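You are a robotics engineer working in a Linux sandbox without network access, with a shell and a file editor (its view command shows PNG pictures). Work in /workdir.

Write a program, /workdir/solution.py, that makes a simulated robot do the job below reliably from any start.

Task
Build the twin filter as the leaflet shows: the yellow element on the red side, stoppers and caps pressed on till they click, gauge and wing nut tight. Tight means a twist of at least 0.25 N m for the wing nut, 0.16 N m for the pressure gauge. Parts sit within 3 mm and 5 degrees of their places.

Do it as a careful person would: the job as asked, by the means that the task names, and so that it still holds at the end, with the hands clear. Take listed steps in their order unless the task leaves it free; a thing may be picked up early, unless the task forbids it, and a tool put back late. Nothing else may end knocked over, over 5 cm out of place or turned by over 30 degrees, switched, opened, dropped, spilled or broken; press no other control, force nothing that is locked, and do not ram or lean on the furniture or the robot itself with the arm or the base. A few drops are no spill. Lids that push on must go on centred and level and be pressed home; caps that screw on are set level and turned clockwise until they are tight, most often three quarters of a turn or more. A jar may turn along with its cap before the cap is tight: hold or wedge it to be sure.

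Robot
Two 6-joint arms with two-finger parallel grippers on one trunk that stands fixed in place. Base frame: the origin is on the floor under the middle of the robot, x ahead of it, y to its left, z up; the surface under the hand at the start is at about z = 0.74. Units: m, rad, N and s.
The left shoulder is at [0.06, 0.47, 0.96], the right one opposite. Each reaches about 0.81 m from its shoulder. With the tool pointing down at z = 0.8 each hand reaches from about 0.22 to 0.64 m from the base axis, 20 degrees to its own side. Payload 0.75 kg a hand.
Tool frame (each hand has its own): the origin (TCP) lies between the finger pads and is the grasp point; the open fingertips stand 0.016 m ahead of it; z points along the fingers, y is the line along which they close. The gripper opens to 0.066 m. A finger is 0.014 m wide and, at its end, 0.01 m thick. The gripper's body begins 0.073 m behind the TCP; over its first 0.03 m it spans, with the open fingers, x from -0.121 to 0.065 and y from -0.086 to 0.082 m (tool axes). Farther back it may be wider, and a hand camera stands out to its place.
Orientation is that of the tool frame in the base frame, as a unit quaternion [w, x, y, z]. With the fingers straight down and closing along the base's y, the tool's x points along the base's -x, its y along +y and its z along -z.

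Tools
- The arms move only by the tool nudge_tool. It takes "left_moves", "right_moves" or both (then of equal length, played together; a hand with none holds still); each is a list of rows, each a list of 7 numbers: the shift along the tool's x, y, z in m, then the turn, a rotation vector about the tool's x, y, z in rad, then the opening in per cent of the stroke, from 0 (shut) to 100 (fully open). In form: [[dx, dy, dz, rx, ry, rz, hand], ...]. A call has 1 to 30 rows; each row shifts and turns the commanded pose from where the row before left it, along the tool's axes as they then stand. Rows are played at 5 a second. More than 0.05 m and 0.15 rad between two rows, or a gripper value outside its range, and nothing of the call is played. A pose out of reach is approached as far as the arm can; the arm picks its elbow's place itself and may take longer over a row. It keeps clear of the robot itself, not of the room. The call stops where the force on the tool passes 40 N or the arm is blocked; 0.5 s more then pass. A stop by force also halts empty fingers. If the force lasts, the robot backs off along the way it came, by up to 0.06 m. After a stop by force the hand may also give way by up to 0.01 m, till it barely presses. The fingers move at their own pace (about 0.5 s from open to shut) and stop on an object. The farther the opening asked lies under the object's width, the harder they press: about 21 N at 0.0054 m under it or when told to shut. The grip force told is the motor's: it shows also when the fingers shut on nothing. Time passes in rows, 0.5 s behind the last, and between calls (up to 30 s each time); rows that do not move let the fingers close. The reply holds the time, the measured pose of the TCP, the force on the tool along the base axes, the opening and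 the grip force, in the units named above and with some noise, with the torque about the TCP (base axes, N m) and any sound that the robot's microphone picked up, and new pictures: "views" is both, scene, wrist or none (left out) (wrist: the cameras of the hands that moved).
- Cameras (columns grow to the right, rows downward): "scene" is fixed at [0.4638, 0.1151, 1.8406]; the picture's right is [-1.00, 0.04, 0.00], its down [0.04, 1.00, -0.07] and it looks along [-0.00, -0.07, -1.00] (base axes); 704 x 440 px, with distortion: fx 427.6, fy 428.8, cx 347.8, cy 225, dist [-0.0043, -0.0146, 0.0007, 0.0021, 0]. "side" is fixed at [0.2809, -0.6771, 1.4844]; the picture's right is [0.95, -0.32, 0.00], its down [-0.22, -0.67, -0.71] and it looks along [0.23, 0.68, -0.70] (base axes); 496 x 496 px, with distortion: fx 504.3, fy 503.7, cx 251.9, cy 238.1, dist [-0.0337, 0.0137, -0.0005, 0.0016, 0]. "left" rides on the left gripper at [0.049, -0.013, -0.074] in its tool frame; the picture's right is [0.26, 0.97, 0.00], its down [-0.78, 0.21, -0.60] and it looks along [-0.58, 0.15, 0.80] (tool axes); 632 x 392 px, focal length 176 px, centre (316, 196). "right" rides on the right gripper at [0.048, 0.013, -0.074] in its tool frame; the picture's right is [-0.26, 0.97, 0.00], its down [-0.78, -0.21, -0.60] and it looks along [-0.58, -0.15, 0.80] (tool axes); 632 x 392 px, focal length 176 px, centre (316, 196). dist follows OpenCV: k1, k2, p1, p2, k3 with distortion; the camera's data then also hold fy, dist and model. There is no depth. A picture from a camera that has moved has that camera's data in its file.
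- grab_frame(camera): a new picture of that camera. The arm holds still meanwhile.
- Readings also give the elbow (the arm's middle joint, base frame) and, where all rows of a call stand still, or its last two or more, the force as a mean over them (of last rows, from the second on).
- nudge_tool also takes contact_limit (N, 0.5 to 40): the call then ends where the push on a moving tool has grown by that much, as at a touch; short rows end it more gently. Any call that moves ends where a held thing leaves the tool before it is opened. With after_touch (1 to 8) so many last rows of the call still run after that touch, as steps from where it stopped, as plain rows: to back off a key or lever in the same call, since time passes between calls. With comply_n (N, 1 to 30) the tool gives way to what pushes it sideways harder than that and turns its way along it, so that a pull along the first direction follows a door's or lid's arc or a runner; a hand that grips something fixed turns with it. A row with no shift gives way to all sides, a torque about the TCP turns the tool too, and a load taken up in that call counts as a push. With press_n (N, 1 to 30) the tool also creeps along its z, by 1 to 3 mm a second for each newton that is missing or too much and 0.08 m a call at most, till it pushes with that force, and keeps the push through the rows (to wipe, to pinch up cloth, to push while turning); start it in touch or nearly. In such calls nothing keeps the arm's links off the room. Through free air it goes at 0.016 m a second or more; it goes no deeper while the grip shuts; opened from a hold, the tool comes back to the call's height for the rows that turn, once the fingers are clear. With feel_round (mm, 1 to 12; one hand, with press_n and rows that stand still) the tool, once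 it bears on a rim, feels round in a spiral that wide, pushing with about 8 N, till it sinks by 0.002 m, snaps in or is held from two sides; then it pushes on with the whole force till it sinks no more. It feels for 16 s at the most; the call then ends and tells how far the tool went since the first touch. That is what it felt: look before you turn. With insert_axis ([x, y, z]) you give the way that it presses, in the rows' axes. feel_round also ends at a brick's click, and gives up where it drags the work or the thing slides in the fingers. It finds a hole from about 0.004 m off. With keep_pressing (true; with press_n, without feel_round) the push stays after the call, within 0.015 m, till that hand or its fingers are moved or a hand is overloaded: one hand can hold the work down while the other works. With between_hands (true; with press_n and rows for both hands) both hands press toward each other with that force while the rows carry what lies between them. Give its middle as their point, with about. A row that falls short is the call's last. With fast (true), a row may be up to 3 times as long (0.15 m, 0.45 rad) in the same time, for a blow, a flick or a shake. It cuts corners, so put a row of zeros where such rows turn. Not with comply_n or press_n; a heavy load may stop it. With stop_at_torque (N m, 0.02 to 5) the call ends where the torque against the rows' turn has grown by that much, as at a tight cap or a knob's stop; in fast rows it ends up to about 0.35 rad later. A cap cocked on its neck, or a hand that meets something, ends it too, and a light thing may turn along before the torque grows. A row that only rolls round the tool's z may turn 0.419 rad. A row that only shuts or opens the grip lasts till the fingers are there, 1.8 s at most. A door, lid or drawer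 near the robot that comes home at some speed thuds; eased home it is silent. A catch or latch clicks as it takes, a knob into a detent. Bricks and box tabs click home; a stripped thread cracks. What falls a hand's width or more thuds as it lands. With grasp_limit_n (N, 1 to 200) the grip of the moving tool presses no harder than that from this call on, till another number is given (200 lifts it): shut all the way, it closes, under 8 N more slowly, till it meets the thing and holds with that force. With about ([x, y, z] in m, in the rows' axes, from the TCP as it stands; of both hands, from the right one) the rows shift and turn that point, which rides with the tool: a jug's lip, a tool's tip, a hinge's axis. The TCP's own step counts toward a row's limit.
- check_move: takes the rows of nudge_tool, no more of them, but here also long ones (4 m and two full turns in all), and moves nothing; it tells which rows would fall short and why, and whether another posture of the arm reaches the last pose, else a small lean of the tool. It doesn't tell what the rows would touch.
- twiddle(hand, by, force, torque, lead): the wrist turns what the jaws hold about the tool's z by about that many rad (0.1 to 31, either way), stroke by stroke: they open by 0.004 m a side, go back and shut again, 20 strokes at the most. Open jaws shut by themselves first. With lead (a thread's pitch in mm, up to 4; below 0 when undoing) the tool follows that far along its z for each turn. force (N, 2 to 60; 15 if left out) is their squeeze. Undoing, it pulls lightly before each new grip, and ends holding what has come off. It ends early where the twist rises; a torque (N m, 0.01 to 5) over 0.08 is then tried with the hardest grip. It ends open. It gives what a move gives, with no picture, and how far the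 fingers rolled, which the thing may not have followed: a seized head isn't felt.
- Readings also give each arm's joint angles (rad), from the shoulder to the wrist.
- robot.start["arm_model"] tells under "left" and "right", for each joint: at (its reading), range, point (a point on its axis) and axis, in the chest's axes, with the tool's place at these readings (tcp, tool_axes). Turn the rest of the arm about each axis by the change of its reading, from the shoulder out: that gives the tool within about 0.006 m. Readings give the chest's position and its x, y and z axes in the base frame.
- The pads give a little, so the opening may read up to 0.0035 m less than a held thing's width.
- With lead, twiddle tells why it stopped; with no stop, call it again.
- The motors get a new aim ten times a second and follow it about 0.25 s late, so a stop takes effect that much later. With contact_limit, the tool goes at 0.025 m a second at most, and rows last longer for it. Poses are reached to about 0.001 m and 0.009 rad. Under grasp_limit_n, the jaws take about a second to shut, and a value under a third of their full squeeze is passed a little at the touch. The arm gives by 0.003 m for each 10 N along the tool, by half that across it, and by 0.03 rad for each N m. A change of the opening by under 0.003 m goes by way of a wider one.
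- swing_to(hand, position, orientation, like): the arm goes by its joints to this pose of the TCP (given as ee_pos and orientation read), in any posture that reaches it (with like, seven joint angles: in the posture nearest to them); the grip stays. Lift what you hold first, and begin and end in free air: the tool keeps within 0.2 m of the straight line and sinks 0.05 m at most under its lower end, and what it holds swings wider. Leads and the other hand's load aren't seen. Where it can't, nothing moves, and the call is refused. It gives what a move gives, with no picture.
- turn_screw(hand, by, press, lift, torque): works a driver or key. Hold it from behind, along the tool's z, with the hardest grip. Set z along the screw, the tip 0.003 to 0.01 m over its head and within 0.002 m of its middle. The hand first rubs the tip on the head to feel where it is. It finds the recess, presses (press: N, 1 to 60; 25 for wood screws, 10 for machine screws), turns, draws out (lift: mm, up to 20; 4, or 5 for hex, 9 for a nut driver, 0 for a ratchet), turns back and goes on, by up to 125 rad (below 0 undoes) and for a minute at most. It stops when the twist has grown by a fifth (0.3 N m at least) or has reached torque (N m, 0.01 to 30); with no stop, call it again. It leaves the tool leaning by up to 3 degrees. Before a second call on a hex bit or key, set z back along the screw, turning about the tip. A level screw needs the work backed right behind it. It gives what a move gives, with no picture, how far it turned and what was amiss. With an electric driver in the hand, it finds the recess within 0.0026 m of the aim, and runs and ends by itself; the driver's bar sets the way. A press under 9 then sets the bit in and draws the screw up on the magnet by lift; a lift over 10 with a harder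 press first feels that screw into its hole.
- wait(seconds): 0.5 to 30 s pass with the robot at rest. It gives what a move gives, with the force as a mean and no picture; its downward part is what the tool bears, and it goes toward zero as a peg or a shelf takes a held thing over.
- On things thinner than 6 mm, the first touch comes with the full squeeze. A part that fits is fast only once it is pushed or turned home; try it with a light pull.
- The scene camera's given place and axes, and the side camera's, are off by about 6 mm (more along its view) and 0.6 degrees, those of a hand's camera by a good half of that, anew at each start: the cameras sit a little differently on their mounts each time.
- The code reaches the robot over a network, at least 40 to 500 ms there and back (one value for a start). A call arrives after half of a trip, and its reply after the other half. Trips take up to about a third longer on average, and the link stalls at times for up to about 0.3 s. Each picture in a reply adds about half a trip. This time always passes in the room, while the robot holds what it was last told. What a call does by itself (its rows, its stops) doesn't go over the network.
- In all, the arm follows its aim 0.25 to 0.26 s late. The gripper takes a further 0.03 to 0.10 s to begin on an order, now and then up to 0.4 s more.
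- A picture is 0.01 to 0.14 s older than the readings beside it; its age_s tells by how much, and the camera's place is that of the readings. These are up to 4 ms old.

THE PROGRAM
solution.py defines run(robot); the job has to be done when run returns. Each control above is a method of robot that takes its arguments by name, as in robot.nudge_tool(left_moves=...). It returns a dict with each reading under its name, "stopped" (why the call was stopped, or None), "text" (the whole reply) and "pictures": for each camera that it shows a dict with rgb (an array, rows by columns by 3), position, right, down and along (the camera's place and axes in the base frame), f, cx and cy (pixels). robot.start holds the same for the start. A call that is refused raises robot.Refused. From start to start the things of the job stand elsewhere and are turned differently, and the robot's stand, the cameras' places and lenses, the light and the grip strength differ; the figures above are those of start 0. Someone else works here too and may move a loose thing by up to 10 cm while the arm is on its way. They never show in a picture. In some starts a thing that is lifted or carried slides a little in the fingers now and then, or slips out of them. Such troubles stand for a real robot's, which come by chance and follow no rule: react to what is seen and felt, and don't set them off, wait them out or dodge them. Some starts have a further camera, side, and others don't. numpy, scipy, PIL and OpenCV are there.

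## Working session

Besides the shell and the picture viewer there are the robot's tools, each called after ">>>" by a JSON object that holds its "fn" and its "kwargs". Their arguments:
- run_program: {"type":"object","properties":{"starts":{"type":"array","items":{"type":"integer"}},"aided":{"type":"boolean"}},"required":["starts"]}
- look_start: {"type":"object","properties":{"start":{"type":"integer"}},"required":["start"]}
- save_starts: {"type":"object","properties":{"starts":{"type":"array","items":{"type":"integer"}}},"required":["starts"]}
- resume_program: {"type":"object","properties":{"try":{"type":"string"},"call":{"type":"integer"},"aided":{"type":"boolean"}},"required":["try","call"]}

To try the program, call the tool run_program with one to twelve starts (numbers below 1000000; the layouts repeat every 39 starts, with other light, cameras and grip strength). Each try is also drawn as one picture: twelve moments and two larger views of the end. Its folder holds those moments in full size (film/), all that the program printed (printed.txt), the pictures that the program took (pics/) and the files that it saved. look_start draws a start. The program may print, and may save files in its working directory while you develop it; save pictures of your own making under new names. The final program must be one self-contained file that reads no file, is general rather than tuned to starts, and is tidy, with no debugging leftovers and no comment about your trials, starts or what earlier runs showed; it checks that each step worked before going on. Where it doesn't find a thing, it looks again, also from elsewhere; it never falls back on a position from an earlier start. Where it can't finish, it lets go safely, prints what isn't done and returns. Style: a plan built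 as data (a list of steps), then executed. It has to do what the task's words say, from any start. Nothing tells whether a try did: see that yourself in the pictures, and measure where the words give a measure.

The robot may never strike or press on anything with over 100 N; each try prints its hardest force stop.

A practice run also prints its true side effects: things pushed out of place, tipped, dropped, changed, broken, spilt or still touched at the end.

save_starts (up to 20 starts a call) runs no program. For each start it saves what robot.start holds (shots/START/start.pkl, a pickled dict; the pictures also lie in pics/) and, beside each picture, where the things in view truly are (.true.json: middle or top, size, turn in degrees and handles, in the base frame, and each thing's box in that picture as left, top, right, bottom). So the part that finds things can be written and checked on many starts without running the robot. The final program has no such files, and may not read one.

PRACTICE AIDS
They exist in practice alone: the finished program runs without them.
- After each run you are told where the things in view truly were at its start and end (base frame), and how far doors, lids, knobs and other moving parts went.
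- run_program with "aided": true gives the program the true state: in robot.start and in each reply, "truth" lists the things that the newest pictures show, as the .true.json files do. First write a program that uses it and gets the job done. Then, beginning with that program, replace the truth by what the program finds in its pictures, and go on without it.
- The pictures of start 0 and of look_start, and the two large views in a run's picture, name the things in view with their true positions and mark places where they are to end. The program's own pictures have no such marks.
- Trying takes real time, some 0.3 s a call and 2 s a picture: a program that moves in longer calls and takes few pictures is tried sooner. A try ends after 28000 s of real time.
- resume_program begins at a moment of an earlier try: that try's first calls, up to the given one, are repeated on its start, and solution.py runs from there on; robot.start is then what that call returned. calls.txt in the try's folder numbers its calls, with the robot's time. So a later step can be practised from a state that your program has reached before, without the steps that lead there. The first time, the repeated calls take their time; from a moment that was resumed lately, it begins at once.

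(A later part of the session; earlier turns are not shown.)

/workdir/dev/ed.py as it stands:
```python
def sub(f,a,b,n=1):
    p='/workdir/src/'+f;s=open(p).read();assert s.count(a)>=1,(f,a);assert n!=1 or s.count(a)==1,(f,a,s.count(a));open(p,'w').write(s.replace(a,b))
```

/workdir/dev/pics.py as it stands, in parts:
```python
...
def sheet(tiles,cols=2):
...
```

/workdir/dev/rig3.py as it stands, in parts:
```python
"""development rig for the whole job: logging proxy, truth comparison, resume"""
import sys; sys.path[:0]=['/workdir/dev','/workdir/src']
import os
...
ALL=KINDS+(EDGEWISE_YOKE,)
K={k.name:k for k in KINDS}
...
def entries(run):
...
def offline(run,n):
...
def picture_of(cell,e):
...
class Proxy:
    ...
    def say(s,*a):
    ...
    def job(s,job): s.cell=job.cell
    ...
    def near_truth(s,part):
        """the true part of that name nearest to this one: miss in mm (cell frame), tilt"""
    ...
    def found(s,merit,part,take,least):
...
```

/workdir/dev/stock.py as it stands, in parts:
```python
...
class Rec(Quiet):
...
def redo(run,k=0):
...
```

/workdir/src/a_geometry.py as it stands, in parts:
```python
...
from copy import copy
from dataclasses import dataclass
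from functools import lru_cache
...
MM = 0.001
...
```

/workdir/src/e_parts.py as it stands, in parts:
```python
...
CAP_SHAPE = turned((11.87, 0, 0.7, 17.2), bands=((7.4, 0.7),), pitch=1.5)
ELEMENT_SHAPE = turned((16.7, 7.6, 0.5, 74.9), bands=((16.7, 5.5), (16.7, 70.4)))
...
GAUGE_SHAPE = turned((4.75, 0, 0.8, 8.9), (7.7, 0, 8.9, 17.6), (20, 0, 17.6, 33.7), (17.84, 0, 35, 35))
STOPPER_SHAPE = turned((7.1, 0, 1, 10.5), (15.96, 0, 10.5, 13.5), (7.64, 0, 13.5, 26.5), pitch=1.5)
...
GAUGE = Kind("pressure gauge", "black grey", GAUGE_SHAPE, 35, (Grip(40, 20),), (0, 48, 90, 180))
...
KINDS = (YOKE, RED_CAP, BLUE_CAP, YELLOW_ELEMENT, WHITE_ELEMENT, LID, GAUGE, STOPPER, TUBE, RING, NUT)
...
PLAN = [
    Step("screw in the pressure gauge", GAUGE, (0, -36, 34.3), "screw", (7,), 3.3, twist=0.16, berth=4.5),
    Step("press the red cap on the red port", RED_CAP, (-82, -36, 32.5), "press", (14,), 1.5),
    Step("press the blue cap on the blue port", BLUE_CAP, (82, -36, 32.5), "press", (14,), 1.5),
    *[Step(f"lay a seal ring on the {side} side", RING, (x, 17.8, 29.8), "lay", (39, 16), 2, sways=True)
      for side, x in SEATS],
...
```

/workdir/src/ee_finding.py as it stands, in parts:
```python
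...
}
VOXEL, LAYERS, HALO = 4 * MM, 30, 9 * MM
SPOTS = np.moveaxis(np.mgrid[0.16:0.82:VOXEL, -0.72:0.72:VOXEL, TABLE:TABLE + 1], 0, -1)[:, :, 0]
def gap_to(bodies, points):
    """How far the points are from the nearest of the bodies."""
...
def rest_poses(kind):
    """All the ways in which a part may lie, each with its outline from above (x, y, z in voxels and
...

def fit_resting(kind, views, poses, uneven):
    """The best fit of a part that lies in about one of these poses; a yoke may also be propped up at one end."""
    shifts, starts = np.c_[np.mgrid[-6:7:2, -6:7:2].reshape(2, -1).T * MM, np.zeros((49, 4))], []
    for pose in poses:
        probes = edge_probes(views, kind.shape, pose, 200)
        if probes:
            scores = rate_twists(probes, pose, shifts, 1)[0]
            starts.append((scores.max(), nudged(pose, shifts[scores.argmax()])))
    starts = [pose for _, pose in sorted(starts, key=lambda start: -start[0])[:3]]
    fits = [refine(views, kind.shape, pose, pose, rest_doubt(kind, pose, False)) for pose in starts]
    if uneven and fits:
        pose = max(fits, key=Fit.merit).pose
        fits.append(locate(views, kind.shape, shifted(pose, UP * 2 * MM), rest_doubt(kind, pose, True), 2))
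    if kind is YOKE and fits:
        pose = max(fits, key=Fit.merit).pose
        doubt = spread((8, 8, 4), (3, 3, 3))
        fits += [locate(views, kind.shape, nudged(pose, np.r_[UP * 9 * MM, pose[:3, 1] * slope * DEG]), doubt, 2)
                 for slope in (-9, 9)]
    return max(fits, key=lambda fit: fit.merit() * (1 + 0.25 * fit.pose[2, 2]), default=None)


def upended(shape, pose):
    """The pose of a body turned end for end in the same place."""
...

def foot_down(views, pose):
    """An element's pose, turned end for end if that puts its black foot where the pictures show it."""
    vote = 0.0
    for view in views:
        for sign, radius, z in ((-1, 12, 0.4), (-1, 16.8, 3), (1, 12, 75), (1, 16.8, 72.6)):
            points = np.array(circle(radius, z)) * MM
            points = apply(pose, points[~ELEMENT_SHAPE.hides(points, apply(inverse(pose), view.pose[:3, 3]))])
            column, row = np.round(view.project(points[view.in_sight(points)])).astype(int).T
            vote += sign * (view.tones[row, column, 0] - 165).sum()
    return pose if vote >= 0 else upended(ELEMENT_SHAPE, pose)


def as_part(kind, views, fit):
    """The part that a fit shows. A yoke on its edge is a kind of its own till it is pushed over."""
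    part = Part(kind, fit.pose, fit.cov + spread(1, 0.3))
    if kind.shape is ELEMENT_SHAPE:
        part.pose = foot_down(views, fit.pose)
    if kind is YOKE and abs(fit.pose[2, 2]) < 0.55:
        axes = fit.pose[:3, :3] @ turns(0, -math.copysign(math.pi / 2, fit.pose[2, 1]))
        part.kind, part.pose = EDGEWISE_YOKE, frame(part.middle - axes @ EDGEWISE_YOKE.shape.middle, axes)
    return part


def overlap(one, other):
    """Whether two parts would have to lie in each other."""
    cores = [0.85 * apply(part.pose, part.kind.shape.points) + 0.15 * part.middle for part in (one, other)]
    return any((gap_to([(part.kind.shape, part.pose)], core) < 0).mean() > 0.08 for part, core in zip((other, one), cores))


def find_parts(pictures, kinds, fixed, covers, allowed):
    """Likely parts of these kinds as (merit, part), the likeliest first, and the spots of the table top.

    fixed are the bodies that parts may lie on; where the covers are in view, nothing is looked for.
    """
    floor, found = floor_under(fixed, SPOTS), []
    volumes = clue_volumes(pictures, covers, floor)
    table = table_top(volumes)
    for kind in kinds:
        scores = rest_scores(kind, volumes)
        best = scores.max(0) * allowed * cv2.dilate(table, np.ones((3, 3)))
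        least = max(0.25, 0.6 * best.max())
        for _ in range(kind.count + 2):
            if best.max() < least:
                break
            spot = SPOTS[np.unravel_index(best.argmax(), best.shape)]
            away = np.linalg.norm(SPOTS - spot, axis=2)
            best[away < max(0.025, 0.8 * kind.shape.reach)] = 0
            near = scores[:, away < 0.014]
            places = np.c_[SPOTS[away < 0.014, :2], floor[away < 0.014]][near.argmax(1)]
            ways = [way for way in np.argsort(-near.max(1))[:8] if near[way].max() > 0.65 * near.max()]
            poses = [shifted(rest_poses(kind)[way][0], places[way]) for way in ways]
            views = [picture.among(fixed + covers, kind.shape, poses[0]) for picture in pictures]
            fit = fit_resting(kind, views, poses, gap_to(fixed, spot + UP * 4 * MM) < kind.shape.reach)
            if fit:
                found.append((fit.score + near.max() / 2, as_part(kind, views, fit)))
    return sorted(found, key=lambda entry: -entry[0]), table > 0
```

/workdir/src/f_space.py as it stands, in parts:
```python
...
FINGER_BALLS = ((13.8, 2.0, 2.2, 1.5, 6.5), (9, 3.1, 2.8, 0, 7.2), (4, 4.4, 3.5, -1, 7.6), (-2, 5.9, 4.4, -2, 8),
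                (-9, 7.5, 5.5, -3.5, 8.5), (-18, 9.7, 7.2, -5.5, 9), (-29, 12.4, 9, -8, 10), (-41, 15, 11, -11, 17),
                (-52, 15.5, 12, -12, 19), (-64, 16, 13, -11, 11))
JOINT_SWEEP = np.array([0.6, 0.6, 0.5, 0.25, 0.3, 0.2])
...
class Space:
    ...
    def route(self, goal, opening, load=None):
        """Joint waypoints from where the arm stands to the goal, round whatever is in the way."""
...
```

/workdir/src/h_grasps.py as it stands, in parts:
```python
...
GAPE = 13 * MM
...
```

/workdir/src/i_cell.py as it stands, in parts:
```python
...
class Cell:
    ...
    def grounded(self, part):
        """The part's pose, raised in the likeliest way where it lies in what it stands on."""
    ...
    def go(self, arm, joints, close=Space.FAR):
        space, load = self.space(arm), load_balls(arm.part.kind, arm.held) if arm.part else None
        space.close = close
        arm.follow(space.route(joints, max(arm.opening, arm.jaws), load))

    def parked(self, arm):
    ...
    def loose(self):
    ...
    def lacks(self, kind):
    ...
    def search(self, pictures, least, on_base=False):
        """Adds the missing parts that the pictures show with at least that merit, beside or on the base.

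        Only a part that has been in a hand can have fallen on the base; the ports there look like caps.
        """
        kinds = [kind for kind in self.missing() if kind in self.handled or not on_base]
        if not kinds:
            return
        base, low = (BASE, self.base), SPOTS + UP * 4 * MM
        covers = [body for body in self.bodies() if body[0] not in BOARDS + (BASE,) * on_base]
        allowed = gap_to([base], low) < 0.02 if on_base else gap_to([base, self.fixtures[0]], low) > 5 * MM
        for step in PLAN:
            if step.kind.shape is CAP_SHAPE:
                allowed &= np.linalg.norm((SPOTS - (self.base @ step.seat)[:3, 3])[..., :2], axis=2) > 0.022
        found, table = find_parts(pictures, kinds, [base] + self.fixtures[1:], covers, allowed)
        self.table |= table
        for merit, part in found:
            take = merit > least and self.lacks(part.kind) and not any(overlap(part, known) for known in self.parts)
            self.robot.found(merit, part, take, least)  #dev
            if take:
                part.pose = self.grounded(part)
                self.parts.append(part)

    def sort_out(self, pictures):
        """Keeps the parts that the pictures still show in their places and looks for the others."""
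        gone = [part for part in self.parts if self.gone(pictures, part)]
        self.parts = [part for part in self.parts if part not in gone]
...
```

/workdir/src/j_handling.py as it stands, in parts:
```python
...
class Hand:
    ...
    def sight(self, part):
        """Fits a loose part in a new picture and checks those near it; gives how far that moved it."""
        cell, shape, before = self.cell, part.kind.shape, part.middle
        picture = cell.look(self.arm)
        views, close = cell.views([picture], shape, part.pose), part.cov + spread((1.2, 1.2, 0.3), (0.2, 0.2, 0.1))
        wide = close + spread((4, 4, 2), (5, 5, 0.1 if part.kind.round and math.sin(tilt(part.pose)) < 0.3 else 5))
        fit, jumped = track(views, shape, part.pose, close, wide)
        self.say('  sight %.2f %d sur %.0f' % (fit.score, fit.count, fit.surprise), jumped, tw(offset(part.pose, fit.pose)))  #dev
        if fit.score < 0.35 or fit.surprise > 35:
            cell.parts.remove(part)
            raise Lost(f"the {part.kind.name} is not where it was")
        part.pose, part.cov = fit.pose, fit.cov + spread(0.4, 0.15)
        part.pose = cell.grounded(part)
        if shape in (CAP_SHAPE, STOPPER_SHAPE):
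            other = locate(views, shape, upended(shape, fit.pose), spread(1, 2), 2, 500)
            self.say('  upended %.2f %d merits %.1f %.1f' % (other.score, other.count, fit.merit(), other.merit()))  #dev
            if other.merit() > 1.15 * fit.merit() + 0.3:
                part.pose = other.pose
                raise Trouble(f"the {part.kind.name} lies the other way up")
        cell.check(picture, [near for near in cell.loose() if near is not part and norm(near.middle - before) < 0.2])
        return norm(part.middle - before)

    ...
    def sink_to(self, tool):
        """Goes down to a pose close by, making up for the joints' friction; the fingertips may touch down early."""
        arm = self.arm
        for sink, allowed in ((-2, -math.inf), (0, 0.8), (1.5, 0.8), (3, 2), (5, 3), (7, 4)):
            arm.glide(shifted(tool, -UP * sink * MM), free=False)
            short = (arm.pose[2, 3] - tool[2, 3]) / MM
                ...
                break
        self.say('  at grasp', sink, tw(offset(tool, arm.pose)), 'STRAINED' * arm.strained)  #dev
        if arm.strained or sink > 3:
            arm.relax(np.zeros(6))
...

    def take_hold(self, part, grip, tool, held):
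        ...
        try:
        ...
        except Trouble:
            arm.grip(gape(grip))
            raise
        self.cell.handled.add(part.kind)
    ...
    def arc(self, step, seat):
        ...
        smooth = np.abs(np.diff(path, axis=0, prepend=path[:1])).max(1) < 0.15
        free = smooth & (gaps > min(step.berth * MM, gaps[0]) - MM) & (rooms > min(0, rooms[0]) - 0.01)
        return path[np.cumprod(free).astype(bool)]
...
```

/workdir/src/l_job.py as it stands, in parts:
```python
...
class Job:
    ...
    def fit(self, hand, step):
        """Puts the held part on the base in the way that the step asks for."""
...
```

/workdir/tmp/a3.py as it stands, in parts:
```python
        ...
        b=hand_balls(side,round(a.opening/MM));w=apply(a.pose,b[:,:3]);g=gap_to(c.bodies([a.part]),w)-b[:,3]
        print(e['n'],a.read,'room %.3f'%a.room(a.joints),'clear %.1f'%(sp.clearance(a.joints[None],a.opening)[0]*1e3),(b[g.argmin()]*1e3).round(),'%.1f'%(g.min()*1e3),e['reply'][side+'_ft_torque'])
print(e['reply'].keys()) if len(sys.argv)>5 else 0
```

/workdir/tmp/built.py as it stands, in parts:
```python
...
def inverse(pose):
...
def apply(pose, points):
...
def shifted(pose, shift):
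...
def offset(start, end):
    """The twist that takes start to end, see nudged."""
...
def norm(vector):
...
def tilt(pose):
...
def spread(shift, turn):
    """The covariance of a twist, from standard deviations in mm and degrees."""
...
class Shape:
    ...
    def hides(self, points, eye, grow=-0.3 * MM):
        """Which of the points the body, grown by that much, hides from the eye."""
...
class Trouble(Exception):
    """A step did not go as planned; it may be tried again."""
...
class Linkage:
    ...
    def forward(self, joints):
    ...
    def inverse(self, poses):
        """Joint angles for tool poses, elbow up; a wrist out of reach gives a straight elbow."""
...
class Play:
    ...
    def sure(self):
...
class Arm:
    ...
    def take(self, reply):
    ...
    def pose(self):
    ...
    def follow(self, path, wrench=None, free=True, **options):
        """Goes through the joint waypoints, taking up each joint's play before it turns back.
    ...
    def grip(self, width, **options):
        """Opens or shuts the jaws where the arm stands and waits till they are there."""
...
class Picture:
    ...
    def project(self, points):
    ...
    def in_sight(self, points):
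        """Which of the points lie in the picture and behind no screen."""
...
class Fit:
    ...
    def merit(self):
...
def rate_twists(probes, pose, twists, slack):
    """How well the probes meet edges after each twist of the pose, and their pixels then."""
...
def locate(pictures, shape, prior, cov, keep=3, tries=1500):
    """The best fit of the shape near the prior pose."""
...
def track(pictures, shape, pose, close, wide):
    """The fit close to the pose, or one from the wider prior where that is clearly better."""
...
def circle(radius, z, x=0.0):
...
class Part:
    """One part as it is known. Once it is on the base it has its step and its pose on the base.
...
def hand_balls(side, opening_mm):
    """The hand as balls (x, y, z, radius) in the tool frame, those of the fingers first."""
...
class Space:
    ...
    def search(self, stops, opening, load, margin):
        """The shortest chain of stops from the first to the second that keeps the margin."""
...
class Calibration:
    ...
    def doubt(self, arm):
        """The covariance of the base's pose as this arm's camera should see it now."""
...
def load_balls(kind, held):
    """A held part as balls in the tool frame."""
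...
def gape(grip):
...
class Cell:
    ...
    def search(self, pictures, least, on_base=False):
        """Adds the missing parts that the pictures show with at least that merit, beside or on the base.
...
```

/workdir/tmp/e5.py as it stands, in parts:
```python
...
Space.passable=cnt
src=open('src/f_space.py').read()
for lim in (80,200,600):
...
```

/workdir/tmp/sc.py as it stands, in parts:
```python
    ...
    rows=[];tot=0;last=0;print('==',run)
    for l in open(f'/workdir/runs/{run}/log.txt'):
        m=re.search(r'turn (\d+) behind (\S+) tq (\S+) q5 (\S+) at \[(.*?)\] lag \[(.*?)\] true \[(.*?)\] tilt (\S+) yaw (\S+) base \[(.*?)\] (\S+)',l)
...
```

```bash
cd /workdir/dev; cat > ../tmp/a4.py <<'E'
import sys; sys.path[:0]=['/workdir/dev']
from rig3 import *
import glob,re
# torque spikes while turning the gauge: where is the rod in the tool frame
for run in sorted(x.split('/')[-1] for x in glob.glob('/workdir/runs/018_*')):
    ns=[];on=False;prev=0
    for l in open(f'/workdir/runs/{run}/log.txt'):
        if 'DONE' in l: break
        if m:=re.search(r'^\[(\d+) .*turn (\d+) tq (\S+)',l): ns.append((int(m[1]),float(m[3])))
    if not ns: continue
    want=dict(ns);job=None;out=[]
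    for e in entries(run):
        if e['n']>ns[-1][0]: break
        if e['n'] in want:
            if job is None: job,_=offline(run,e['n']);c=job.cell
            side=[s for s in SIDES if e['ctx'][s]['part'] is not None][0];a=c.arms[SIDES.index(side)];a.take(e['reply'])
            rod=apply(e['ctx']['base'],np.array([(0,17.8,z) for z in np.arange(60,185,4)])*MM);loc=apply(inverse(a.pose),rod)
            b=hand_balls(side,round(a.opening/MM));g=np.linalg.norm(loc[:,None]-b[:,:3],axis=2)-b[:,3]-3.6*MM
            i,j=np.unravel_index(g.argmin(),g.shape);T=norm(e['reply'][side+'_ft_torque'][:2])
            if g.min()<8*MM: out.append('%d gap %.1f rod@%s top %s Txy %.2f Tz %.2f'%(e['n'],g.min()*1e3,(loc[i]*1e3).round().astype(int),(loc[-1]*1e3).round().astype(int),T,want[e['n']]))
    print(run,len(out));print('\n'.join('   '+o for o in out[:5]))
E
python ../tmp/a4.py
```

```text
018_start107 0

018_start40 0

018_start42 0

018_start43 12
   91 gap 3.9 rod@[ 27 -52 -51] top [  46  -52 -104] Txy 1.10 Tz 0.55
   107 gap 4.0 rod@[ 28 -52 -51] top [  46  -52 -104] Txy 1.46 Tz 0.70
   123 gap 4.8 rod@[ 26 -54 -51] top [  45  -53 -104] Txy 0.54 Tz 0.30
   149 gap 7.5 rod@[ 32 -53 -49] top [  51  -53 -102] Txy 0.37 Tz 0.07
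   150 gap 3.5 rod@[ 27 -52 -51] top [  46  -51 -104] Txy 1.39 Tz 0.71
018_start45 0

018_start49 0

018_start50 7
   86 gap 5.3 rod@[ 30 -52 -47] top [  50  -51 -103] Txy 0.25 Tz 0.11
   99 gap 6.1 rod@[ 32 -52 -49] top [  50  -52 -102] Txy 0.48 Tz 0.12
   100 gap 5.8 rod@[ 29 -53 -47] top [  49  -53 -104] Txy 0.40 Tz 0.11
   113 gap 7.4 rod@[ 33 -53 -49] top [  52  -52 -102] Txy 0.45 Tz 0.06
   126 gap 5.8 rod@[ 31 -52 -49] top [  51  -51 -105] Txy 0.53 Tz 0.11
018_start52 13
   90 gap 4.0 rod@[ 25 -53 -51] top [  44  -53 -104] Txy 1.00 Tz 0.69
   104 gap 4.3 rod@[ 25 -54 -51] top [  44  -54 -103] Txy 1.21 Tz 0.78
   118 gap 4.6 rod@[ 24 -54 -48] top [  45  -53 -105] Txy 0.62 Tz 0.42
   132 gap 3.9 rod@[ 24 -53 -49] top [  45  -53 -105] Txy 0.83 Tz 0.53
   154 gap 5.0 rod@[ 26 -53 -48] top [  47  -53 -104] Txy 0.53 Tz 0.09
018_start53 16
   88 gap 4.8 rod@[ 27 -53 -49] top [  46  -53 -101] Txy 0.53 Tz 0.14
   89 gap 4.1 rod@[ 24 -53 -50] top [  44  -53 -103] Txy 1.00 Tz 0.71
   104 gap 3.6 rod@[ 24 -53 -49] top [  44  -53 -105] Txy 1.12 Tz 0.69
   125 gap 4.1 rod@[ 25 -53 -48] top [  45  -53 -105] Txy 0.83 Tz 0.13
   126 gap 3.9 rod@[ 24 -53 -49] top [  44  -53 -105] Txy 1.39 Tz 0.95
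018_start78 15
   87 gap 4.1 rod@[-14  52 -39] top [-48  52 -98] Txy 1.40 Tz 0.83
   99 gap 3.8 rod@[-19  52 -49] top [-46  52 -98] Txy 1.25 Tz 0.73
   111 gap 4.9 rod@[-15  53 -39] top [-48  53 -99] Txy 0.05 Tz 0.17
   130 gap 6.8 rod@[-19  54 -36] top [-53  54 -99] Txy 0.16 Tz 0.12
   131 gap 3.8 rod@[-20  52 -48] top [ -49   52 -101] Txy 1.42 Tz 0.71
```

```bash
cd /workdir/dev; awk '{n=substr($1,2)+0} n>=1289&&n<=1302' ../runs/018_start50/log.txt | cut -c1-170 | sed 's/  */ /g'; python ../tmp/a3.py 018_start50 1288 1300 right | cut -c1-90; awk '{n=substr($1,2)+0} n>=1283&&n<=1288' ../runs/018_start42/log.txt | cut -c1-170 | sed 's/  */ /g';  python ../tmp/a3.py 018_start42 1284 1287 right | cut -c1-90
```

```text
[1289 2395s] turn 80 tq 0.14 [ 0.1 1.2 -0.1] tilt 0.6 F [ -8. -15. 0.] op 46.7 
[1290 2397s] turn 88 tq -0.01 [-0.4 1.1 -0.3] tilt 0.8 F [ 6. 5. 12.] op 46.7 
[1292 2399s] next right 18 cost -2.4 lean 10
[1294 2402s] TEXT ['right hand out of reach, approached as far as the arm can: row 1 (row 1: the arm is stretched; short by 0.024 m and 0.035 rad)']
[1295 2403s] base 0.69 152 [-1.1 -2.7 -0.4 -0. -0. -0.1]
[1295 2403s] part 0.74 [-0.5 -0.5 -1.5 0.1 0. 0.4] h -0.7
[1297 2411s] at grasp 0 [ -3.9 -1. -16.1 -1.2 0.6 0.2] 
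[1299 2413s] gripped 35.9 force 31.5
[1300 2415s] TROUBLE the jaws did not close on the wing nut
[1301 2417s] TEXT ['stopped in row 7 (right hand): the held thing left the tool; the commanded pose is now the measured one']
[1301 2417s] TROUBLE back the right arm was stopped: stopped in row 7 (right hand): the held thing left the tool; the commanded pose is now the measured one
1288 [ 1.005  0.873  0.592 -0.194  1.662  1.267] room 0.167 clear 14.2 [ 7. 26. 14.  2.] 1
1289 [ 1.007  0.927  0.49  -0.201  1.738  1.429] room 0.065 clear 13.7 [ 7. 26. 14.  2.] 1
1290 [ 1.009  1.026  0.297 -0.209  1.859  1.541] room -0.128 clear 13.3 [ 7. 26. 14.  2.] 
1291 [ 1.009  1.035  0.23  -0.208  1.887  1.541] room -0.195 clear 24.0 [  7. -26.  14.   
1292 [ 1.009  1.049  0.223 -0.208  1.899  1.532] room -0.202 clear 21.6 [ 7. 31. 14.  2.] 
1293 [ 1.009  1.049  0.218 -0.208  1.902  1.532] room -0.207 clear 23.0 [  7. -35.  14.   
1294 [ 1.009  1.051  0.218 -0.208  1.902  1.532] room -0.207 clear 21.8 [ 7. 35. 14.  2.] 
1295 [ 1.009  1.051  0.218 -0.208  1.902  1.532] room -0.207 clear 21.8 [ 7. 35. 14.  2.] 
1296 [ 0.953  0.728  0.939 -0.019  1.367 -0.049] room 0.442 clear 7.6 [  8. -39.  -2.   4.
1297 [ 0.953  0.728  0.946 -0.019  1.358 -0.051] room 0.442 clear 7.3 [  8. -40.  -9.   6.
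1298 [ 0.948  0.728  0.946 -0.023  1.358 -0.087] room 0.442 clear -1.4 [  8. -22.   4.   4
1299 [ 0.948  0.728  0.946 -0.023  1.358 -0.087] room 0.442 clear -1.4 [  8. -22.   4.   4
1300 [ 0.948  0.728  0.946 -0.023  1.36  -0.087] room 0.442 clear -2.1 [  8. -22.   4.   4
[1284 2294s] next right 18 cost -10.2 lean 50
[1287 2302s] base 0.83 161 [ 1.3 3.9 0.2 -0. 0. -0.1]
[1287 2302s] part 0.68 [ 0.1 -0.4 0.8 0. -0. 0.7] h 1.6
[1287 2302s] TROUBLE the right arm cannot reach that far
1284 [ 0.836  0.637  1.063 -0.133  1.038  0.159] room 0.533 clear 5.1 [  2. -31.  14.   2.
1285 [ 0.836  0.637  1.063 -0.133  1.038  0.159] room 0.533 clear 9.1 [  2. -35.  14.   2.
1286 [0.538 1.065 0.485 0.806 1.618 1.477] room 0.059 clear 11.5 [  0. -36.   9.   3.] 11.
1287 [0.538 1.066 0.483 0.806 1.618 1.477] room 0.057 clear 11.5 [  0. -36.   9.   3.] 11.
```

```bash
cd /workdir/dev; cp -r ../src ../tmp/src_018; python - <<'E'
from ed import sub
sub('f_space.py',"""(-29, 12.4, 9, -8, 10), (-41, 15, 11, -11, 17),
                (-52, 15.5, 12, -12, 19), (-64, 16, 13, -11, 11))""","""(-29, 13, 9.5, -8, 10), (-41, 17, 12, -11, 17),
                (-52, 17.5, 13, -12, 19), (-64, 17.5, 13, -11, 11))""")
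sub('i_cell.py',"""        space, load = self.space(arm), load_balls(arm.part.kind, arm.held) if arm.part else None
        space.close = close
        arm.follow(space.route(joints, max(arm.opening, arm.jaws), load))
""","""        \"\"\"Takes the arm to these joints by a free route, and on from wherever it falls short.\"\"\"
        space, load = self.space(arm), load_balls(arm.part.kind, arm.held) if arm.part else None
        space.close = close
        for _ in range(4):
            arm.follow(space.route(joints, max(arm.opening, arm.jaws), load))
            miss = offset(arm.pose, arm.linkage.forward(joints))
            if norm(miss[:3]) < 15 * MM and norm(miss[3:]) < 5 * DEG and arm.play.sure():
                return
            self.robot.say('  SHORT', tw(miss), arm.play.sure())  #dev
        raise Trouble(f"the {arm.side} arm does not get where it is sent")
""")
sub('j_handling.py',"arm.grip(gape(grip))\n            raise","arm.grip(max(gape(grip), arm.opening + GAPE))\n            raise")
sub('j_handling.py',"if arm.strained or sink > 3:","if arm.strained or sink >= 3:")
sub('j_handling.py',"(rooms > min(0, rooms[0]) - 0.01)","(rooms > min(0.06, rooms[0]) - 0.01)")
E
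cat > ../tmp/a5.py <<'E'
import sys; sys.path[:0]=['/workdir/dev']
from stock import *
import ee_finding as F
orig=F.fit_resting
def spy(kind,views,poses,uneven):
    print('tilts',[round(tilt(p)/DEG) for p in poses])
    mid=apply(poses[0],kind.shape.middle)
    for slant in kind.rests:
        P=[shifted(p,np.r_[mid[:2],TABLE]) for p,_,_ in rest_poses(kind) if abs(tilt(p)/DEG-slant)<1]
        f=orig(kind,views,P,False);print('  ',slant,'%.2f %d merit %.1f'%(f.score,f.count,f.merit()),(f.pose[:3,3]*1e3).round(),round(tilt(f.pose)/DEG))
    return orig(kind,views,poses,uneven)
F.fit_resting=spy
job,R,pics,t=redo(sys.argv[1],int(sys.argv[2]));print(R.out,t)
E
python ../tmp/a5.py 018_start45 1
```

```text
tilts [180, 48, 48, 48, 48, 48, 48, 48]
   0 0.36 565 merit 1.3 [ 301. -472.  739.] 2
   48 0.61 554 merit 6.1 [ 284. -484.  738.] 52
   90 0.38 531 merit 1.8 [ 287. -480.  761.] 91
   180 0.69 593 merit 9.4 [ 298. -470.  775.] 179
tilts [90, 90, 90, 90, 90]
   0 0.23 200 merit -1.1 [248. 448. 740.] 1
   48 0.29 229 merit -0.2 [255. 445. 743.] 48
   90 0.42 205 merit 1.7 [263. 453. 760.] 92
   180 0.24 240 merit -1.1 [249. 450. 777.] 179
tilts [90, 90, 90, 90, 90, 90]
   0 0.14 455 merit -3.4 [ 249. -301.  740.] 1
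   48 0.16 427 merit -2.9 [ 228. -326.  743.] 49
   90 0.24 505 merit -1.6 [ 265. -314.  761.] 93
   180 0.12 493 merit -4.1 [ 235. -312.  776.] 180
[('pressure gauge', '1.01', [295.0, -474.0, 749.0], 'tilt 53', '')] 13.396077905
```

```bash
cd /workdir/dev; python - <<'E'
from ed import sub
# finder: every slant gets its chance, milder bias to upright, nothing inside the base
sub('ee_finding.py','''def fit_resting(kind, views, poses, uneven):
    """The best fit of a part that lies in about one of these poses; a yoke may also be propped up at one end."""
''','''def fit_resting(kind, views, poses, uneven, slack=1):
    """The best fit of a part that lies in about one of these poses; a yoke may also be propped up at one end."""
''')
sub('ee_finding.py','rate_twists(probes, pose, shifts, 1)[0]','rate_twists(probes, pose, shifts, slack)[0]')
sub('ee_finding.py','''    starts = [pose for _, pose in sorted(starts, key=lambda start: -start[0])[:3]]
''','''    starts = [pose for _, pose in sorted(starts, key=lambda start: -start[0])]
    slants = [round(tilt(pose) / DEG) for pose in starts]
    starts = [pose for rank, pose in enumerate(starts) if rank < 3 or slants[rank] not in slants[:rank]]
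''')
sub('ee_finding.py','(1 + 0.25 * fit.pose[2, 2])','(1 + 0.12 * fit.pose[2, 2])')
sub('ee_finding.py','''def overlap(one, other):
    """Whether two parts would have to lie in each other."""
    cores = [0.85 * apply(part.pose, part.kind.shape.points) + 0.15 * part.middle for part in (one, other)]
    return any((gap_to([(part.kind.shape, part.pose)], core) < 0).mean() > 0.08 for part, core in zip((other, one), cores))
''','''def sunk_in(part, shape, pose):
    """Whether the part would have to lie in that body."""
    core = 0.85 * apply(part.pose, part.kind.shape.points) + 0.15 * part.middle
    return (gap_to([(shape, pose)], core) < 0).mean() > 0.08


def overlap(one, other):
    return sunk_in(one, other.kind.shape, other.pose) or sunk_in(other, one.kind.shape, one.pose)


def rival_fit(kind, views, fit):
    """The best fit of a small part as lying in another way, where the given fit leaves room for doubt."""
    shape, rivals = kind.shape, []
    if shape in (CAP_SHAPE, STOPPER_SHAPE):
        rivals.append(locate(views, shape, upended(shape, fit.pose), spread(1, 2), 2, 500))
    if fit.score < 0.6 and shape.reach < 35 * MM and not kind.reversible:
        foot = (*apply(fit.pose, shape.middle)[:2], apply(fit.pose, shape.points)[:, 2].min() - 0.7 * MM)
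        poses = [shifted(pose, foot) for pose, _, _ in rest_poses(kind) if pose[:3, 2] @ fit.pose[:3, 2] < 0.87]
        rivals.append(fit_resting(kind, views, poses, False, 3))
    return max(filter(None, rivals), key=Fit.merit, default=None)
''')
sub('ee_finding.py','''            ways = [way for way in np.argsort(-near.max(1))[:8] if near[way].max() > 0.65 * near.max()]
''','''            ranked = [way for way in np.argsort(-near.max(1)) if near[way].max() > 0.65 * near.max()]
            slants = [round(tilt(rest_poses(kind)[way][0]) / DEG) for way in ranked]
            ways = [way for rank, way in enumerate(ranked) if rank < 8 or slants[:rank].count(slants[rank]) < 2]
''')
sub('i_cell.py','''            take = merit > least and self.lacks(part.kind) and not any(overlap(part, known) for known in self.parts)
            self.robot.found(merit, part, take, least)  #dev
            if take:
                part.pose = self.grounded(part)
                self.parts.append(part)
''','''            part.pose = self.grounded(part)
            free = not sunk_in(part, *base) and not any(overlap(part, known) for known in self.parts)
            self.robot.found(merit, part, merit > least and free and self.lacks(part.kind), least)  #dev
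            if merit > least and free and self.lacks(part.kind):
                self.parts.append(part)
''')
sub('j_handling.py','''        if shape in (CAP_SHAPE, STOPPER_SHAPE):
            other = locate(views, shape, upended(shape, fit.pose), spread(1, 2), 2, 500)
            self.say('  upended %.2f %d merits %.1f %.1f' % (other.score, other.count, fit.merit(), other.merit()))  #dev
            if other.merit() > 1.15 * fit.merit() + 0.3:
                part.pose = other.pose
                raise Trouble(f"the {part.kind.name} lies the other way up")
''','''        rival = rival_fit(part.kind, views, fit)
        rival and self.say('  rival %.2f %d merits %.1f %.1f tilt %.0f' % (rival.score, rival.count, fit.merit(), rival.merit(), tilt(rival.pose) / DEG))  #dev
        if rival and rival.merit() > 1.15 * fit.merit() + 0.3:
            part.pose, part.cov = rival.pose, rival.cov + spread(1, 0.5)
            raise Trouble(f"the {part.kind.name} lies in another way")
''')
E
python - <<'E'
import sys; sys.path[:0]=['/workdir/dev']
from rig3 import *
print({k.name:round(k.shape.reach*1e3) for k in KINDS})
E
cat > ../tmp/a6.py <<'E'
"""replay all sight pictures of some runs through rival_fit (forced)"""
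import sys; sys.path[:0]=['/workdir/dev']
from rig3 import *
import re,glob
for run in sys.argv[1:]:
    want={};kind=None
    for l in open(f'/workdir/runs/{run}/log.txt'):
        if m:=re.search(r'MOVE .*\| (?:left|right) (.*) cost',l): kind=m[1]
        elif (m:=re.search(r'^\[(\d+) .* sight (\S+) (\d+)',l)) and K[kind].shape.reach<35*MM and float(m[2])>.35 and not K[kind].reversible: want[int(m[1])]=kind
    want=dict(list(want.items())[:16]);job=None;out=[]
    for e in entries(run):
        if e['n']>max(want): break
        if e['n'] not in want: continue
        if job is None: job,_=offline(run,e['n']);c=job.cell
        x=e['ctx'];c.base=x['base'];c.parts=[Part(ALL[k],P,cov,None if s is None else PLAN[s],*r) for k,P,cov,s,*r in x['parts']]
        for a in c.arms: a.part=None
        pic=picture_of(c,e);k=K[want[e['n']]];part=min([p for p in c.loose() if p.kind is k],key=lambda p:norm(p.middle-pic.pose[:3,3]))
        views=c.views([pic],k.shape,part.pose);close=part.cov+spread((1.2,1.2,.3),(.2,.2,.1));fit,_=track(views,k.shape,part.pose,close,close+spread((4,4,2),(5,5,5)))
        s=fit.score;m=fit.merit();fit.score=0.5;t=time.process_time();r=rival_fit(k,views,fit)
        out.append('%s %.2f %.1f/%.1f%s'%(k.name.split()[-1],s,m,r.merit(),' SWITCH@%d %.0f'%(e['n'],tilt(r.pose)/DEG) if r.merit()>1.15*m+.3 else ''))
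    print(run,'%.1fs'%(time.process_time()-t),'; '.join(out))
E
python ../tmp/a6.py 018_start45 018_start107 018_start40 018_start42 018_start53
```

```text
{'blue yoke': 76, 'red port cap': 14, 'blue port cap': 14, 'yellow filter element': 41, 'white filter element': 41, 'tube lid': 27, 'pressure gauge': 25, 'green stopper': 16, 'polished tube': 62, 'seal ring': 27, 'wing nut': 26}
018_start45 0.3s gauge 0.50 2.0/3.7 SWITCH@82 1; gauge 0.44 1.3/4.5 SWITCH@84 178; gauge 0.77 2.2/0.5; gauge 0.52 1.7/0.8; gauge 0.69 2.4/0.8; gauge 0.48 1.4/0.3; gauge 0.53 2.0/1.3; gauge 0.67 2.3/0.3; gauge 0.49 0.7/0.9; gauge 0.61 1.8/0.5; gauge 0.54 1.5/0.8; gauge 0.81 2.5/1.4; gauge 0.80 2.8/0.3; gauge 0.74 2.5/0.7; gauge 0.83 1.9/0.6; gauge 0.74 2.6/1.2
018_start107 0.2s gauge 0.74 5.0/2.5; gauge 0.84 6.4/3.0; cap 0.83 5.0/4.4; cap 0.77 4.3/4.0; cap 0.81 4.8/4.2; cap 0.78 4.5/3.9; stopper 0.60 3.7/3.7; stopper 0.61 3.9/3.3; stopper 0.68 4.8/4.3; stopper 0.71 5.0/4.0; lid 0.69 4.8/-0.4; lid 0.66 4.4/-0.7; lid 0.68 4.6/0.3; lid 0.66 4.3/-0.3; nut 0.68 4.4/0.5; nut 0.65 4.2/0.2
018_start40 0.3s gauge 0.79 5.8/2.6; gauge 0.78 5.4/1.5; cap 0.83 4.9/4.3; cap 0.84 5.0/4.4; cap 0.81 4.8/4.2; cap 0.80 4.7/4.1; stopper 0.68 4.8/4.6; stopper 0.73 5.3/4.3; stopper 0.70 5.0/4.7; stopper 0.71 5.0/4.1; lid 0.68 4.6/0.3; lid 0.65 4.2/0.3; lid 0.71 4.7/1.7; lid 0.67 4.3/1.2; lid 0.64 4.1/-0.6; lid 0.62 3.9/0.5
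018_start42 0.2s gauge 0.74 5.1/3.2; gauge 0.77 5.6/2.6; cap 0.84 5.1/4.5; cap 0.83 4.9/4.3; cap 0.84 5.1/4.4; cap 0.80 4.7/4.1; stopper 0.73 5.3/3.5; stopper 0.71 5.0/2.4; stopper 0.66 4.5/4.4; stopper 0.69 4.8/3.8; lid 0.69 4.8/0.1; lid 0.67 4.6/-0.3; lid 0.67 4.5/0.2; lid 0.66 4.4/0.0; nut 0.68 4.3/0.7; nut 0.73 5.1/0.4
018_start53 0.2s gauge 0.60 3.5/3.2; gauge 0.68 4.4/2.5; cap 0.85 4.9/4.2; cap 0.82 4.6/4.2; cap 0.81 4.8/4.2; cap 0.79 4.6/4.0; stopper 0.65 4.3/4.1; stopper 0.58 3.5/2.8; stopper 0.66 4.4/2.8; stopper 0.65 4.2/1.8; lid 0.64 4.1/0.1; lid 0.62 3.8/0.0; lid 0.59 3.5/-0.2; lid 0.56 3.1/-0.3; nut 0.76 5.7/0.8; nut 0.74 5.4/0.2
```

```bash
cd /workdir/dev; python - <<'E'
from ed import sub
sub('ee_finding.py','''def foot_down(views, pose):
    """An element's pose, turned end for end if that puts its black foot where the pictures show it."""
    vote = 0.0
    for view in views:
        for sign, radius, z in ((-1, 12, 0.4), (-1, 16.8, 3), (1, 12, 75), (1, 16.8, 72.6)):
            points = np.array(circle(radius, z)) * MM
            points = apply(pose, points[~ELEMENT_SHAPE.hides(points, apply(inverse(pose), view.pose[:3, 3]))])
            column, row = np.round(view.project(points[view.in_sight(points)])).astype(int).T
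            vote += sign * (view.tones[row, column, 0] - 165).sum()
    return pose if vote >= 0 else upended(ELEMENT_SHAPE, pose)


''','')
sub('ee_finding.py','''    if kind.shape is ELEMENT_SHAPE:
        part.pose = foot_down(views, fit.pose)
''','''    if kind.shape is ELEMENT_SHAPE and shade_vote(views, kind.shape, fit.pose) < 0:
        part.pose = upended(kind.shape, fit.pose)
''')
sub('ee_finding.py','''def fit_resting(''','''def shade_vote(views, shape, pose):
    """How well the pictures agree with the light and dark patches of an element or the gauge, from -1 to 1."""
    votes = [0.0]
    for view in views:
        for sign, radius, z in PATCHES[shape]:
            points = np.array(circle(radius, z)) * MM
            points = apply(pose, points[~shape.hides(points, apply(inverse(pose), view.pose[:3, 3]))])
            column, row = np.round(view.project(points[view.in_sight(points)])).astype(int).T
            votes.extend(sign * (view.tones[row, column, 0] - 165))
    return math.tanh(np.mean(votes) / 20)


def vetted(kind, views, fit):
    """The fit, with less score if it is one of the gauge and has the dial where the pictures show none."""
    return replace(fit, score=fit.score + 0.2 * min(0, shade_vote(views, kind.shape, fit.pose))) if kind is GAUGE else fit


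def fit_resting(''')
sub('ee_finding.py','''    return max(fits, key=lambda fit: fit.merit() * (1 + 0.12''','''    fits = [vetted(kind, views, fit) for fit in fits]
    return max(fits, key=lambda fit: fit.merit() * (1 + 0.12''')
sub('ee_finding.py','''VOXEL, LAYERS, HALO =''','''PATCHES = {ELEMENT_SHAPE: ((-1, 12, 0.4), (-1, 16.8, 3), (1, 12, 75), (1, 16.8, 72.6)),
           GAUGE_SHAPE: ((-1, 14, 17.5), (1, 10, 35.1))}
VOXEL, LAYERS, HALO =''')
sub('a_geometry.py','import dataclass','import dataclass, replace')
sub('j_handling.py','''        fit, jumped = track(views, shape, part.pose, close, wide)
''','''        fit, jumped = track(views, shape, part.pose, close, wide)
        fit = vetted(part.kind, views, fit)
''')
E
sed -i 's/^        s=fit.score;/        v=shade_vote(views,k.shape,fit.pose) if k is GAUGE else 0;fit=vetted(k,views,fit);s=fit.score;/; s/out.append(.%s %.2f/out.append("v%.1f "%v+\x27%s %.2f/; s/\[:16\]/[:3]/' ../tmp/a6.py; python ../tmp/a6.py 018_start45 018_start107 018_start40 018_start42 018_start53 018_start43 018_start49 018_start50 018_start52 018_start78; python ../tmp/a5.py 018_start45 1 | tail -1; python stock.py 018_start45:2 018_start78:1 018_start107:2
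```

```text
018_start45 0.2s v0.0 gauge 0.50 2.0/3.7 SWITCH@82 1; v0.0 gauge 0.44 1.3/4.5 SWITCH@84 178; v0.0 gauge 0.77 2.2/0.5
018_start107 0.1s v0.0 gauge 0.74 5.0/2.5; v0.0 gauge 0.84 6.4/3.0; v0.0 cap 0.83 5.0/4.4
018_start40 0.1s v0.0 gauge 0.79 5.8/2.6; v0.0 gauge 0.78 5.4/1.5; v0.0 cap 0.83 4.9/4.3
018_start42 0.1s v0.0 gauge 0.74 5.1/2.6; v0.0 gauge 0.77 5.6/2.6; v0.0 cap 0.84 5.1/4.5
018_start53 0.1s v0.0 gauge 0.60 3.5/2.2; v0.0 gauge 0.68 4.4/2.5; v0.0 cap 0.85 4.9/4.2
018_start43 0.1s v0.0 gauge 0.77 5.3/2.6; v0.0 gauge 0.79 5.5/3.2; v0.0 cap 0.82 4.9/4.2
018_start49 0.1s v0.0 gauge 0.59 3.4/2.0; v0.0 gauge 0.70 4.6/2.0; v0.0 cap 0.82 4.5/4.2
018_start50 0.1s v0.0 gauge 0.74 4.8/2.5; v0.0 gauge 0.75 5.0/2.6; v0.0 cap 0.82 4.9/4.3
018_start52 0.1s v0.0 gauge 0.55 2.7/1.5; v0.0 gauge 0.66 4.2/1.9; v0.0 cap 0.79 4.6/4.0
018_start78 0.1s v0.0 gauge 0.74 5.4/1.9; v0.0 gauge 0.77 5.5/1.9; v0.0 cap 0.80 4.7/4.1
[('pressure gauge', '1.08', [298.0, -470.0, 757.0], 'tilt 179', '')] 10.256039203
018_start45:2 19s missing ['pressure gauge'] least 9
018_start78:1 16s missing [] least 0.82
    seal ring 0.82 [405.0, 219.0, 744.0] tilt 4 
018_start107:2 16s missing [] least 0.88
    wing nut 0.88 [329.0, -392.0, 748.0] tilt 110 
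```

```bash
cd /workdir/dev; sed -n 1,114p ../src/b_shapes.py | grep -v '^\s*$'; grep -n "v=shade" ../tmp/a6.py | cut -c1-120
```

```text
from a_geometry import *  #dev
# ---------------------------------------------------------------- shapes
class Shape:
    """A body of upright round and convex pieces. Sizes are given in mm.
    rounds: (x, y, radius, bore radius, bottom, top); slabs: (outline, bottom, top), the
    outline counter-clockwise; marks: polylines that show as edges but hide nothing;
    lumps: corner lists of convex pieces that hide but show no edges.
    """
    def __init__(self, rounds=(), slabs=(), marks=(), lumps=(), pitch=3.0):
        self.rounds = np.array(rounds, float).reshape(-1, 6) * MM
        self.slabs = [(np.array(outline, float) * MM, low * MM, high * MM) for outline, low, high in slabs]
        self.pitch = pitch * MM
        lines, circles = [np.array(mark, float) * MM for mark in marks], []
        for outline, low, high in self.slabs:
            loop = np.vstack([outline, outline[:1]])
            lines += [np.c_[loop, np.full(len(loop), z)] for z in (low, high)]
            lines += [np.array([[x, y, low], [x, y, high]]) for x, y in outline if high - low > 2 * self.pitch]
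        for x, y, radius, bore, low, high in self.rounds:
            heights = (low, high) if high - low > 1.5 * MM else (high,)
            circles += [(x, y, r, z) for r in (radius, bore) if r > 0 for z in heights]
        samples = [self.along(a, b) for line in lines for a, b in zip(line, line[1:])]
        samples += [self.around(*circle) for circle in circles]
        self.points = np.vstack([points for points, _ in samples])
        self.tangents = np.vstack([tangents for _, tangents in samples])
        self.low, self.high = self.points.min(0), self.points.max(0)
        self.middle = (self.low + self.high) / 2
        self.reach = float(np.linalg.norm(self.points - self.middle, axis=1).max())
        self.lumps = [np.array(lump, float) * MM for lump in lumps]
        hulls = [np.unique(ConvexHull(lump).equations.round(7), axis=0) for lump in self.lumps]
        pieces = [self.faces(*slab) for slab in self.slabs] + [(hull[:, :3], -hull[:, 3]) for hull in hulls]
        self.normals = np.vstack([normals for normals, _ in pieces] + [np.zeros((0, 3))])
        self.limits = np.concatenate([limits for _, limits in pieces] + [[]])[:, None]
        self.pieces = np.cumsum([0] + [len(limits) for _, limits in pieces])[:-1]
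    def along(self, start, end):
        count = max(1, int(norm(end - start) / self.pitch / 1.5))
        share = (np.arange(count)[:, None] + 0.5) / count
        return start + share * (end - start), np.tile(unit(end - start), (count, 1))
    def around(self, x, y, radius, z):
        count = max(12, int(2 * math.pi * radius / self.pitch))
        angle = np.arange(count) * 2 * math.pi / count
        cos, sin = np.cos(angle), np.sin(angle)
        return np.c_[x + radius * cos, y + radius * sin, np.full(count, z)], np.c_[-sin, cos, 0 * cos]
    @staticmethod
    def faces(outline, low, high):
        side = np.roll(outline, -1, 0) - outline
        normals = np.c_[side[:, 1], -side[:, 0], np.zeros(len(side))] / np.linalg.norm(side, axis=1)[:, None]
        return np.vstack([normals, UP, -UP]), np.r_[(normals[:, :2] * outline).sum(1), high, -low]
    def edges(self, eye):
        """Points and tangents of all edges, the round pieces' outlines from this eye included."""
        points, tangents = [self.points], [self.tangents]
        for x, y, radius, _, low, high in self.rounds:
            if high - low < 3.5 * MM:
                continue
            away = eye[:2] - (x, y)
            half = math.acos(min(1.0, radius / max(norm(away), 1e-6)))
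            for angle in (heading(away) - half, heading(away) + half):
                foot = np.array([x + radius * math.cos(angle), y + radius * math.sin(angle), low])
                line = self.along(foot, foot + UP * (high - low))
                points.append(line[0])
                tangents.append(line[1])
        return np.vstack(points), np.vstack(tangents)
    def hides(self, points, eye, grow=-0.3 * MM):
        """Which of the points the body, grown by that much, hides from the eye."""
        ray = eye - points
        ray = np.where(np.abs(ray) < 1e-9, 1e-9, ray)
        hidden = np.zeros(len(points), bool)
        if len(self.pieces):
            rate = self.normals @ ray.T + 1e-13
            step = (self.limits + grow - self.normals @ points.T) / rate
            enter = np.maximum.reduceat(np.where(rate < 0, step, 0), self.pieces)
            leave = np.minimum.reduceat(np.where(rate < 0, 1, step), self.pieces)
            hidden |= (np.minimum(leave, 1) > np.maximum(enter, 0)).any(0)
        if len(self.rounds):
            x, y, radius, bore, low, high = self.rounds.T[:, :, None]
            dx, dy = points[:, 0] - x, points[:, 1] - y
            flat = ray[:, 0] ** 2 + ray[:, 1] ** 2
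            nearest = -(dx * ray[:, 0] + dy * ray[:, 1]) / flat
            miss = (dx ** 2 + dy ** 2) / flat - nearest ** 2
            outer = np.sqrt(((radius + grow) ** 2 / flat - miss).clip(0))
            inner = np.sqrt((((bore > 0) * (bore - grow).clip(0)) ** 2 / flat - miss).clip(0))
            bottom, top = (low - grow - points[:, 2]) / ray[:, 2], (high + grow - points[:, 2]) / ray[:, 2]
            enter = np.maximum(np.minimum(bottom, top), nearest - outer).clip(0)
            leave = np.minimum(np.maximum(bottom, top), nearest + outer).clip(None, 1)
            hidden |= ((leave > enter) & ((enter < nearest - inner) | (leave > nearest + inner))).any(0)
        return hidden
    def distance(self, points):
        """How far each point lies from the body, bores counted as filled; below 0 inside."""
        best = np.full(len(points), 1.0)
        for piece in np.split(self.normals @ points.T - self.limits, self.pieces)[1:]:
            best = np.minimum(best, piece.max(0))
        for x, y, radius, _, low, high in self.rounds:
            side = np.hypot(points[:, 0] - x, points[:, 1] - y) - radius
            end = np.maximum(low - points[:, 2], points[:, 2] - high)
            best = np.minimum(best, np.hypot(side.clip(0), end.clip(0)) + np.maximum(side, end).clip(None, 0))
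        return best
def box(x0, x1, y0, y1, corner=0.0):
    if not corner:
        return [(x0, y0), (x1, y0), (x1, y1), (x0, y1)]
    c = corner
    return [(x0 + c, y0), (x1 - c, y0), (x1, y0 + c), (x1, y1 - c),
            (x1 - c, y1), (x0 + c, y1), (x0, y1 - c), (x0, y0 + c)]
19:        v=shade_vote(views,k.shape,fit.pose) if k is GAUGE else 0;fit=vetted(k,views,fit);s=fit.score;m=fit.merit();f
```

```bash
cd /workdir/dev; python - <<'E'
from ed import sub
sub('ee_finding.py','(1, 10, 35.1)','(1, 10, 35.5)')
E
sed -i 's/\[:3\]/[:2]/' ../tmp/a6.py; python ../tmp/a6.py 018_start45 018_start107 018_start53 018_start49 018_start52; cat > ../tmp/a7.py <<'E'
"""all candidates of a stock taking, and a sheet of its pictures"""
import sys; sys.path[:0]=['/workdir/dev']
from stock import *
import pics as PP
Rec.found=lambda s,merit,part,take,least: print('  ','TAKE' if take else 'skip',least,part.kind.name,'%.2f'%merit,(part.middle*1e3).round(),'tilt %.0f'%(tilt(part.pose)/DEG),s.near_truth(part))
job,R,pics,t=redo(sys.argv[1],int(sys.argv[2]))
if sys.argv[3:]:
    p=np.array([float(x) for x in sys.argv[3:6]])*MM;T=[]
    for pic in pics:
        u=pic.project(p[None])[0];d=norm(p-pic.pose[:3,3]);r=int(pic.focal[0]*0.09/d)
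        if not pic.in_sight(p[None]+UP*0.02)[0]: continue
        M=np.array([[200/r,0,200-u[0]*200/r],[0,200/r,200-u[1]*200/r]]);T.append(cv2.warpAffine(pic.rgb[:,:,::-1],M,(400,400),flags=cv2.INTER_CUBIC))
    PP.sheet(T,4)
E
python ../tmp/a7.py 018_start45 2; python ../tmp/a7.py 018_start78 1 534 127 759
```

```text
018_start45 0.2s v-0.0 gauge 0.50 1.9/4.1 SWITCH@82 178; v0.1 gauge 0.44 1.3/4.5 SWITCH@84 178
018_start107 0.2s v1.0 gauge 0.74 5.0/2.5; v1.0 gauge 0.84 6.4/3.0
018_start53 0.2s v1.0 gauge 0.60 3.5/2.2; v1.0 gauge 0.68 4.4/2.5
018_start49 0.3s v1.0 gauge 0.59 3.4/2.0; v1.0 gauge 0.70 4.6/2.0
018_start52 0.2s v1.0 gauge 0.55 2.7/1.5; v1.0 gauge 0.66 4.2/1.9
   skip 0.9 pressure gauge 0.61 [301. 306. 762.] tilt 86 
   skip 0.9 pressure gauge 0.55 [301. 251. 763.] tilt 86 
   skip 0.9 pressure gauge 0.40 [498. 697. 760.] tilt 91 
   skip 0.7 pressure gauge 0.61 [301. 306. 762.] tilt 86 
   skip 0.7 pressure gauge 0.55 [301. 251. 763.] tilt 86 
   skip 0.7 pressure gauge 0.40 [498. 697. 760.] tilt 91 
   TAKE 0.58 pressure gauge 0.61 [301. 306. 762.] tilt 86 
   skip 0.58 pressure gauge 0.55 [301. 251. 763.] tilt 86 
   skip 0.58 pressure gauge 0.40 [498. 697. 760.] tilt 91 
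   skip 0.9 seal ring 0.82 [405. 219. 744.] tilt 4 
   skip 0.9 seal ring 0.70 [ 471. -126.  749.] tilt 1 
   skip 0.9 seal ring 0.45 [ 479. -266.  749.] tilt 6 
   skip 0.9 seal ring 0.40 [430. 451. 750.] tilt 18 
   TAKE 0.7 seal ring 0.82 [405. 219. 744.] tilt 4 
   skip 0.7 seal ring 0.70 [ 471. -126.  749.] tilt 1 
   skip 0.7 seal ring 0.45 [ 479. -266.  749.] tilt 6 
   skip 0.7 seal ring 0.40 [430. 451. 750.] tilt 18 
```

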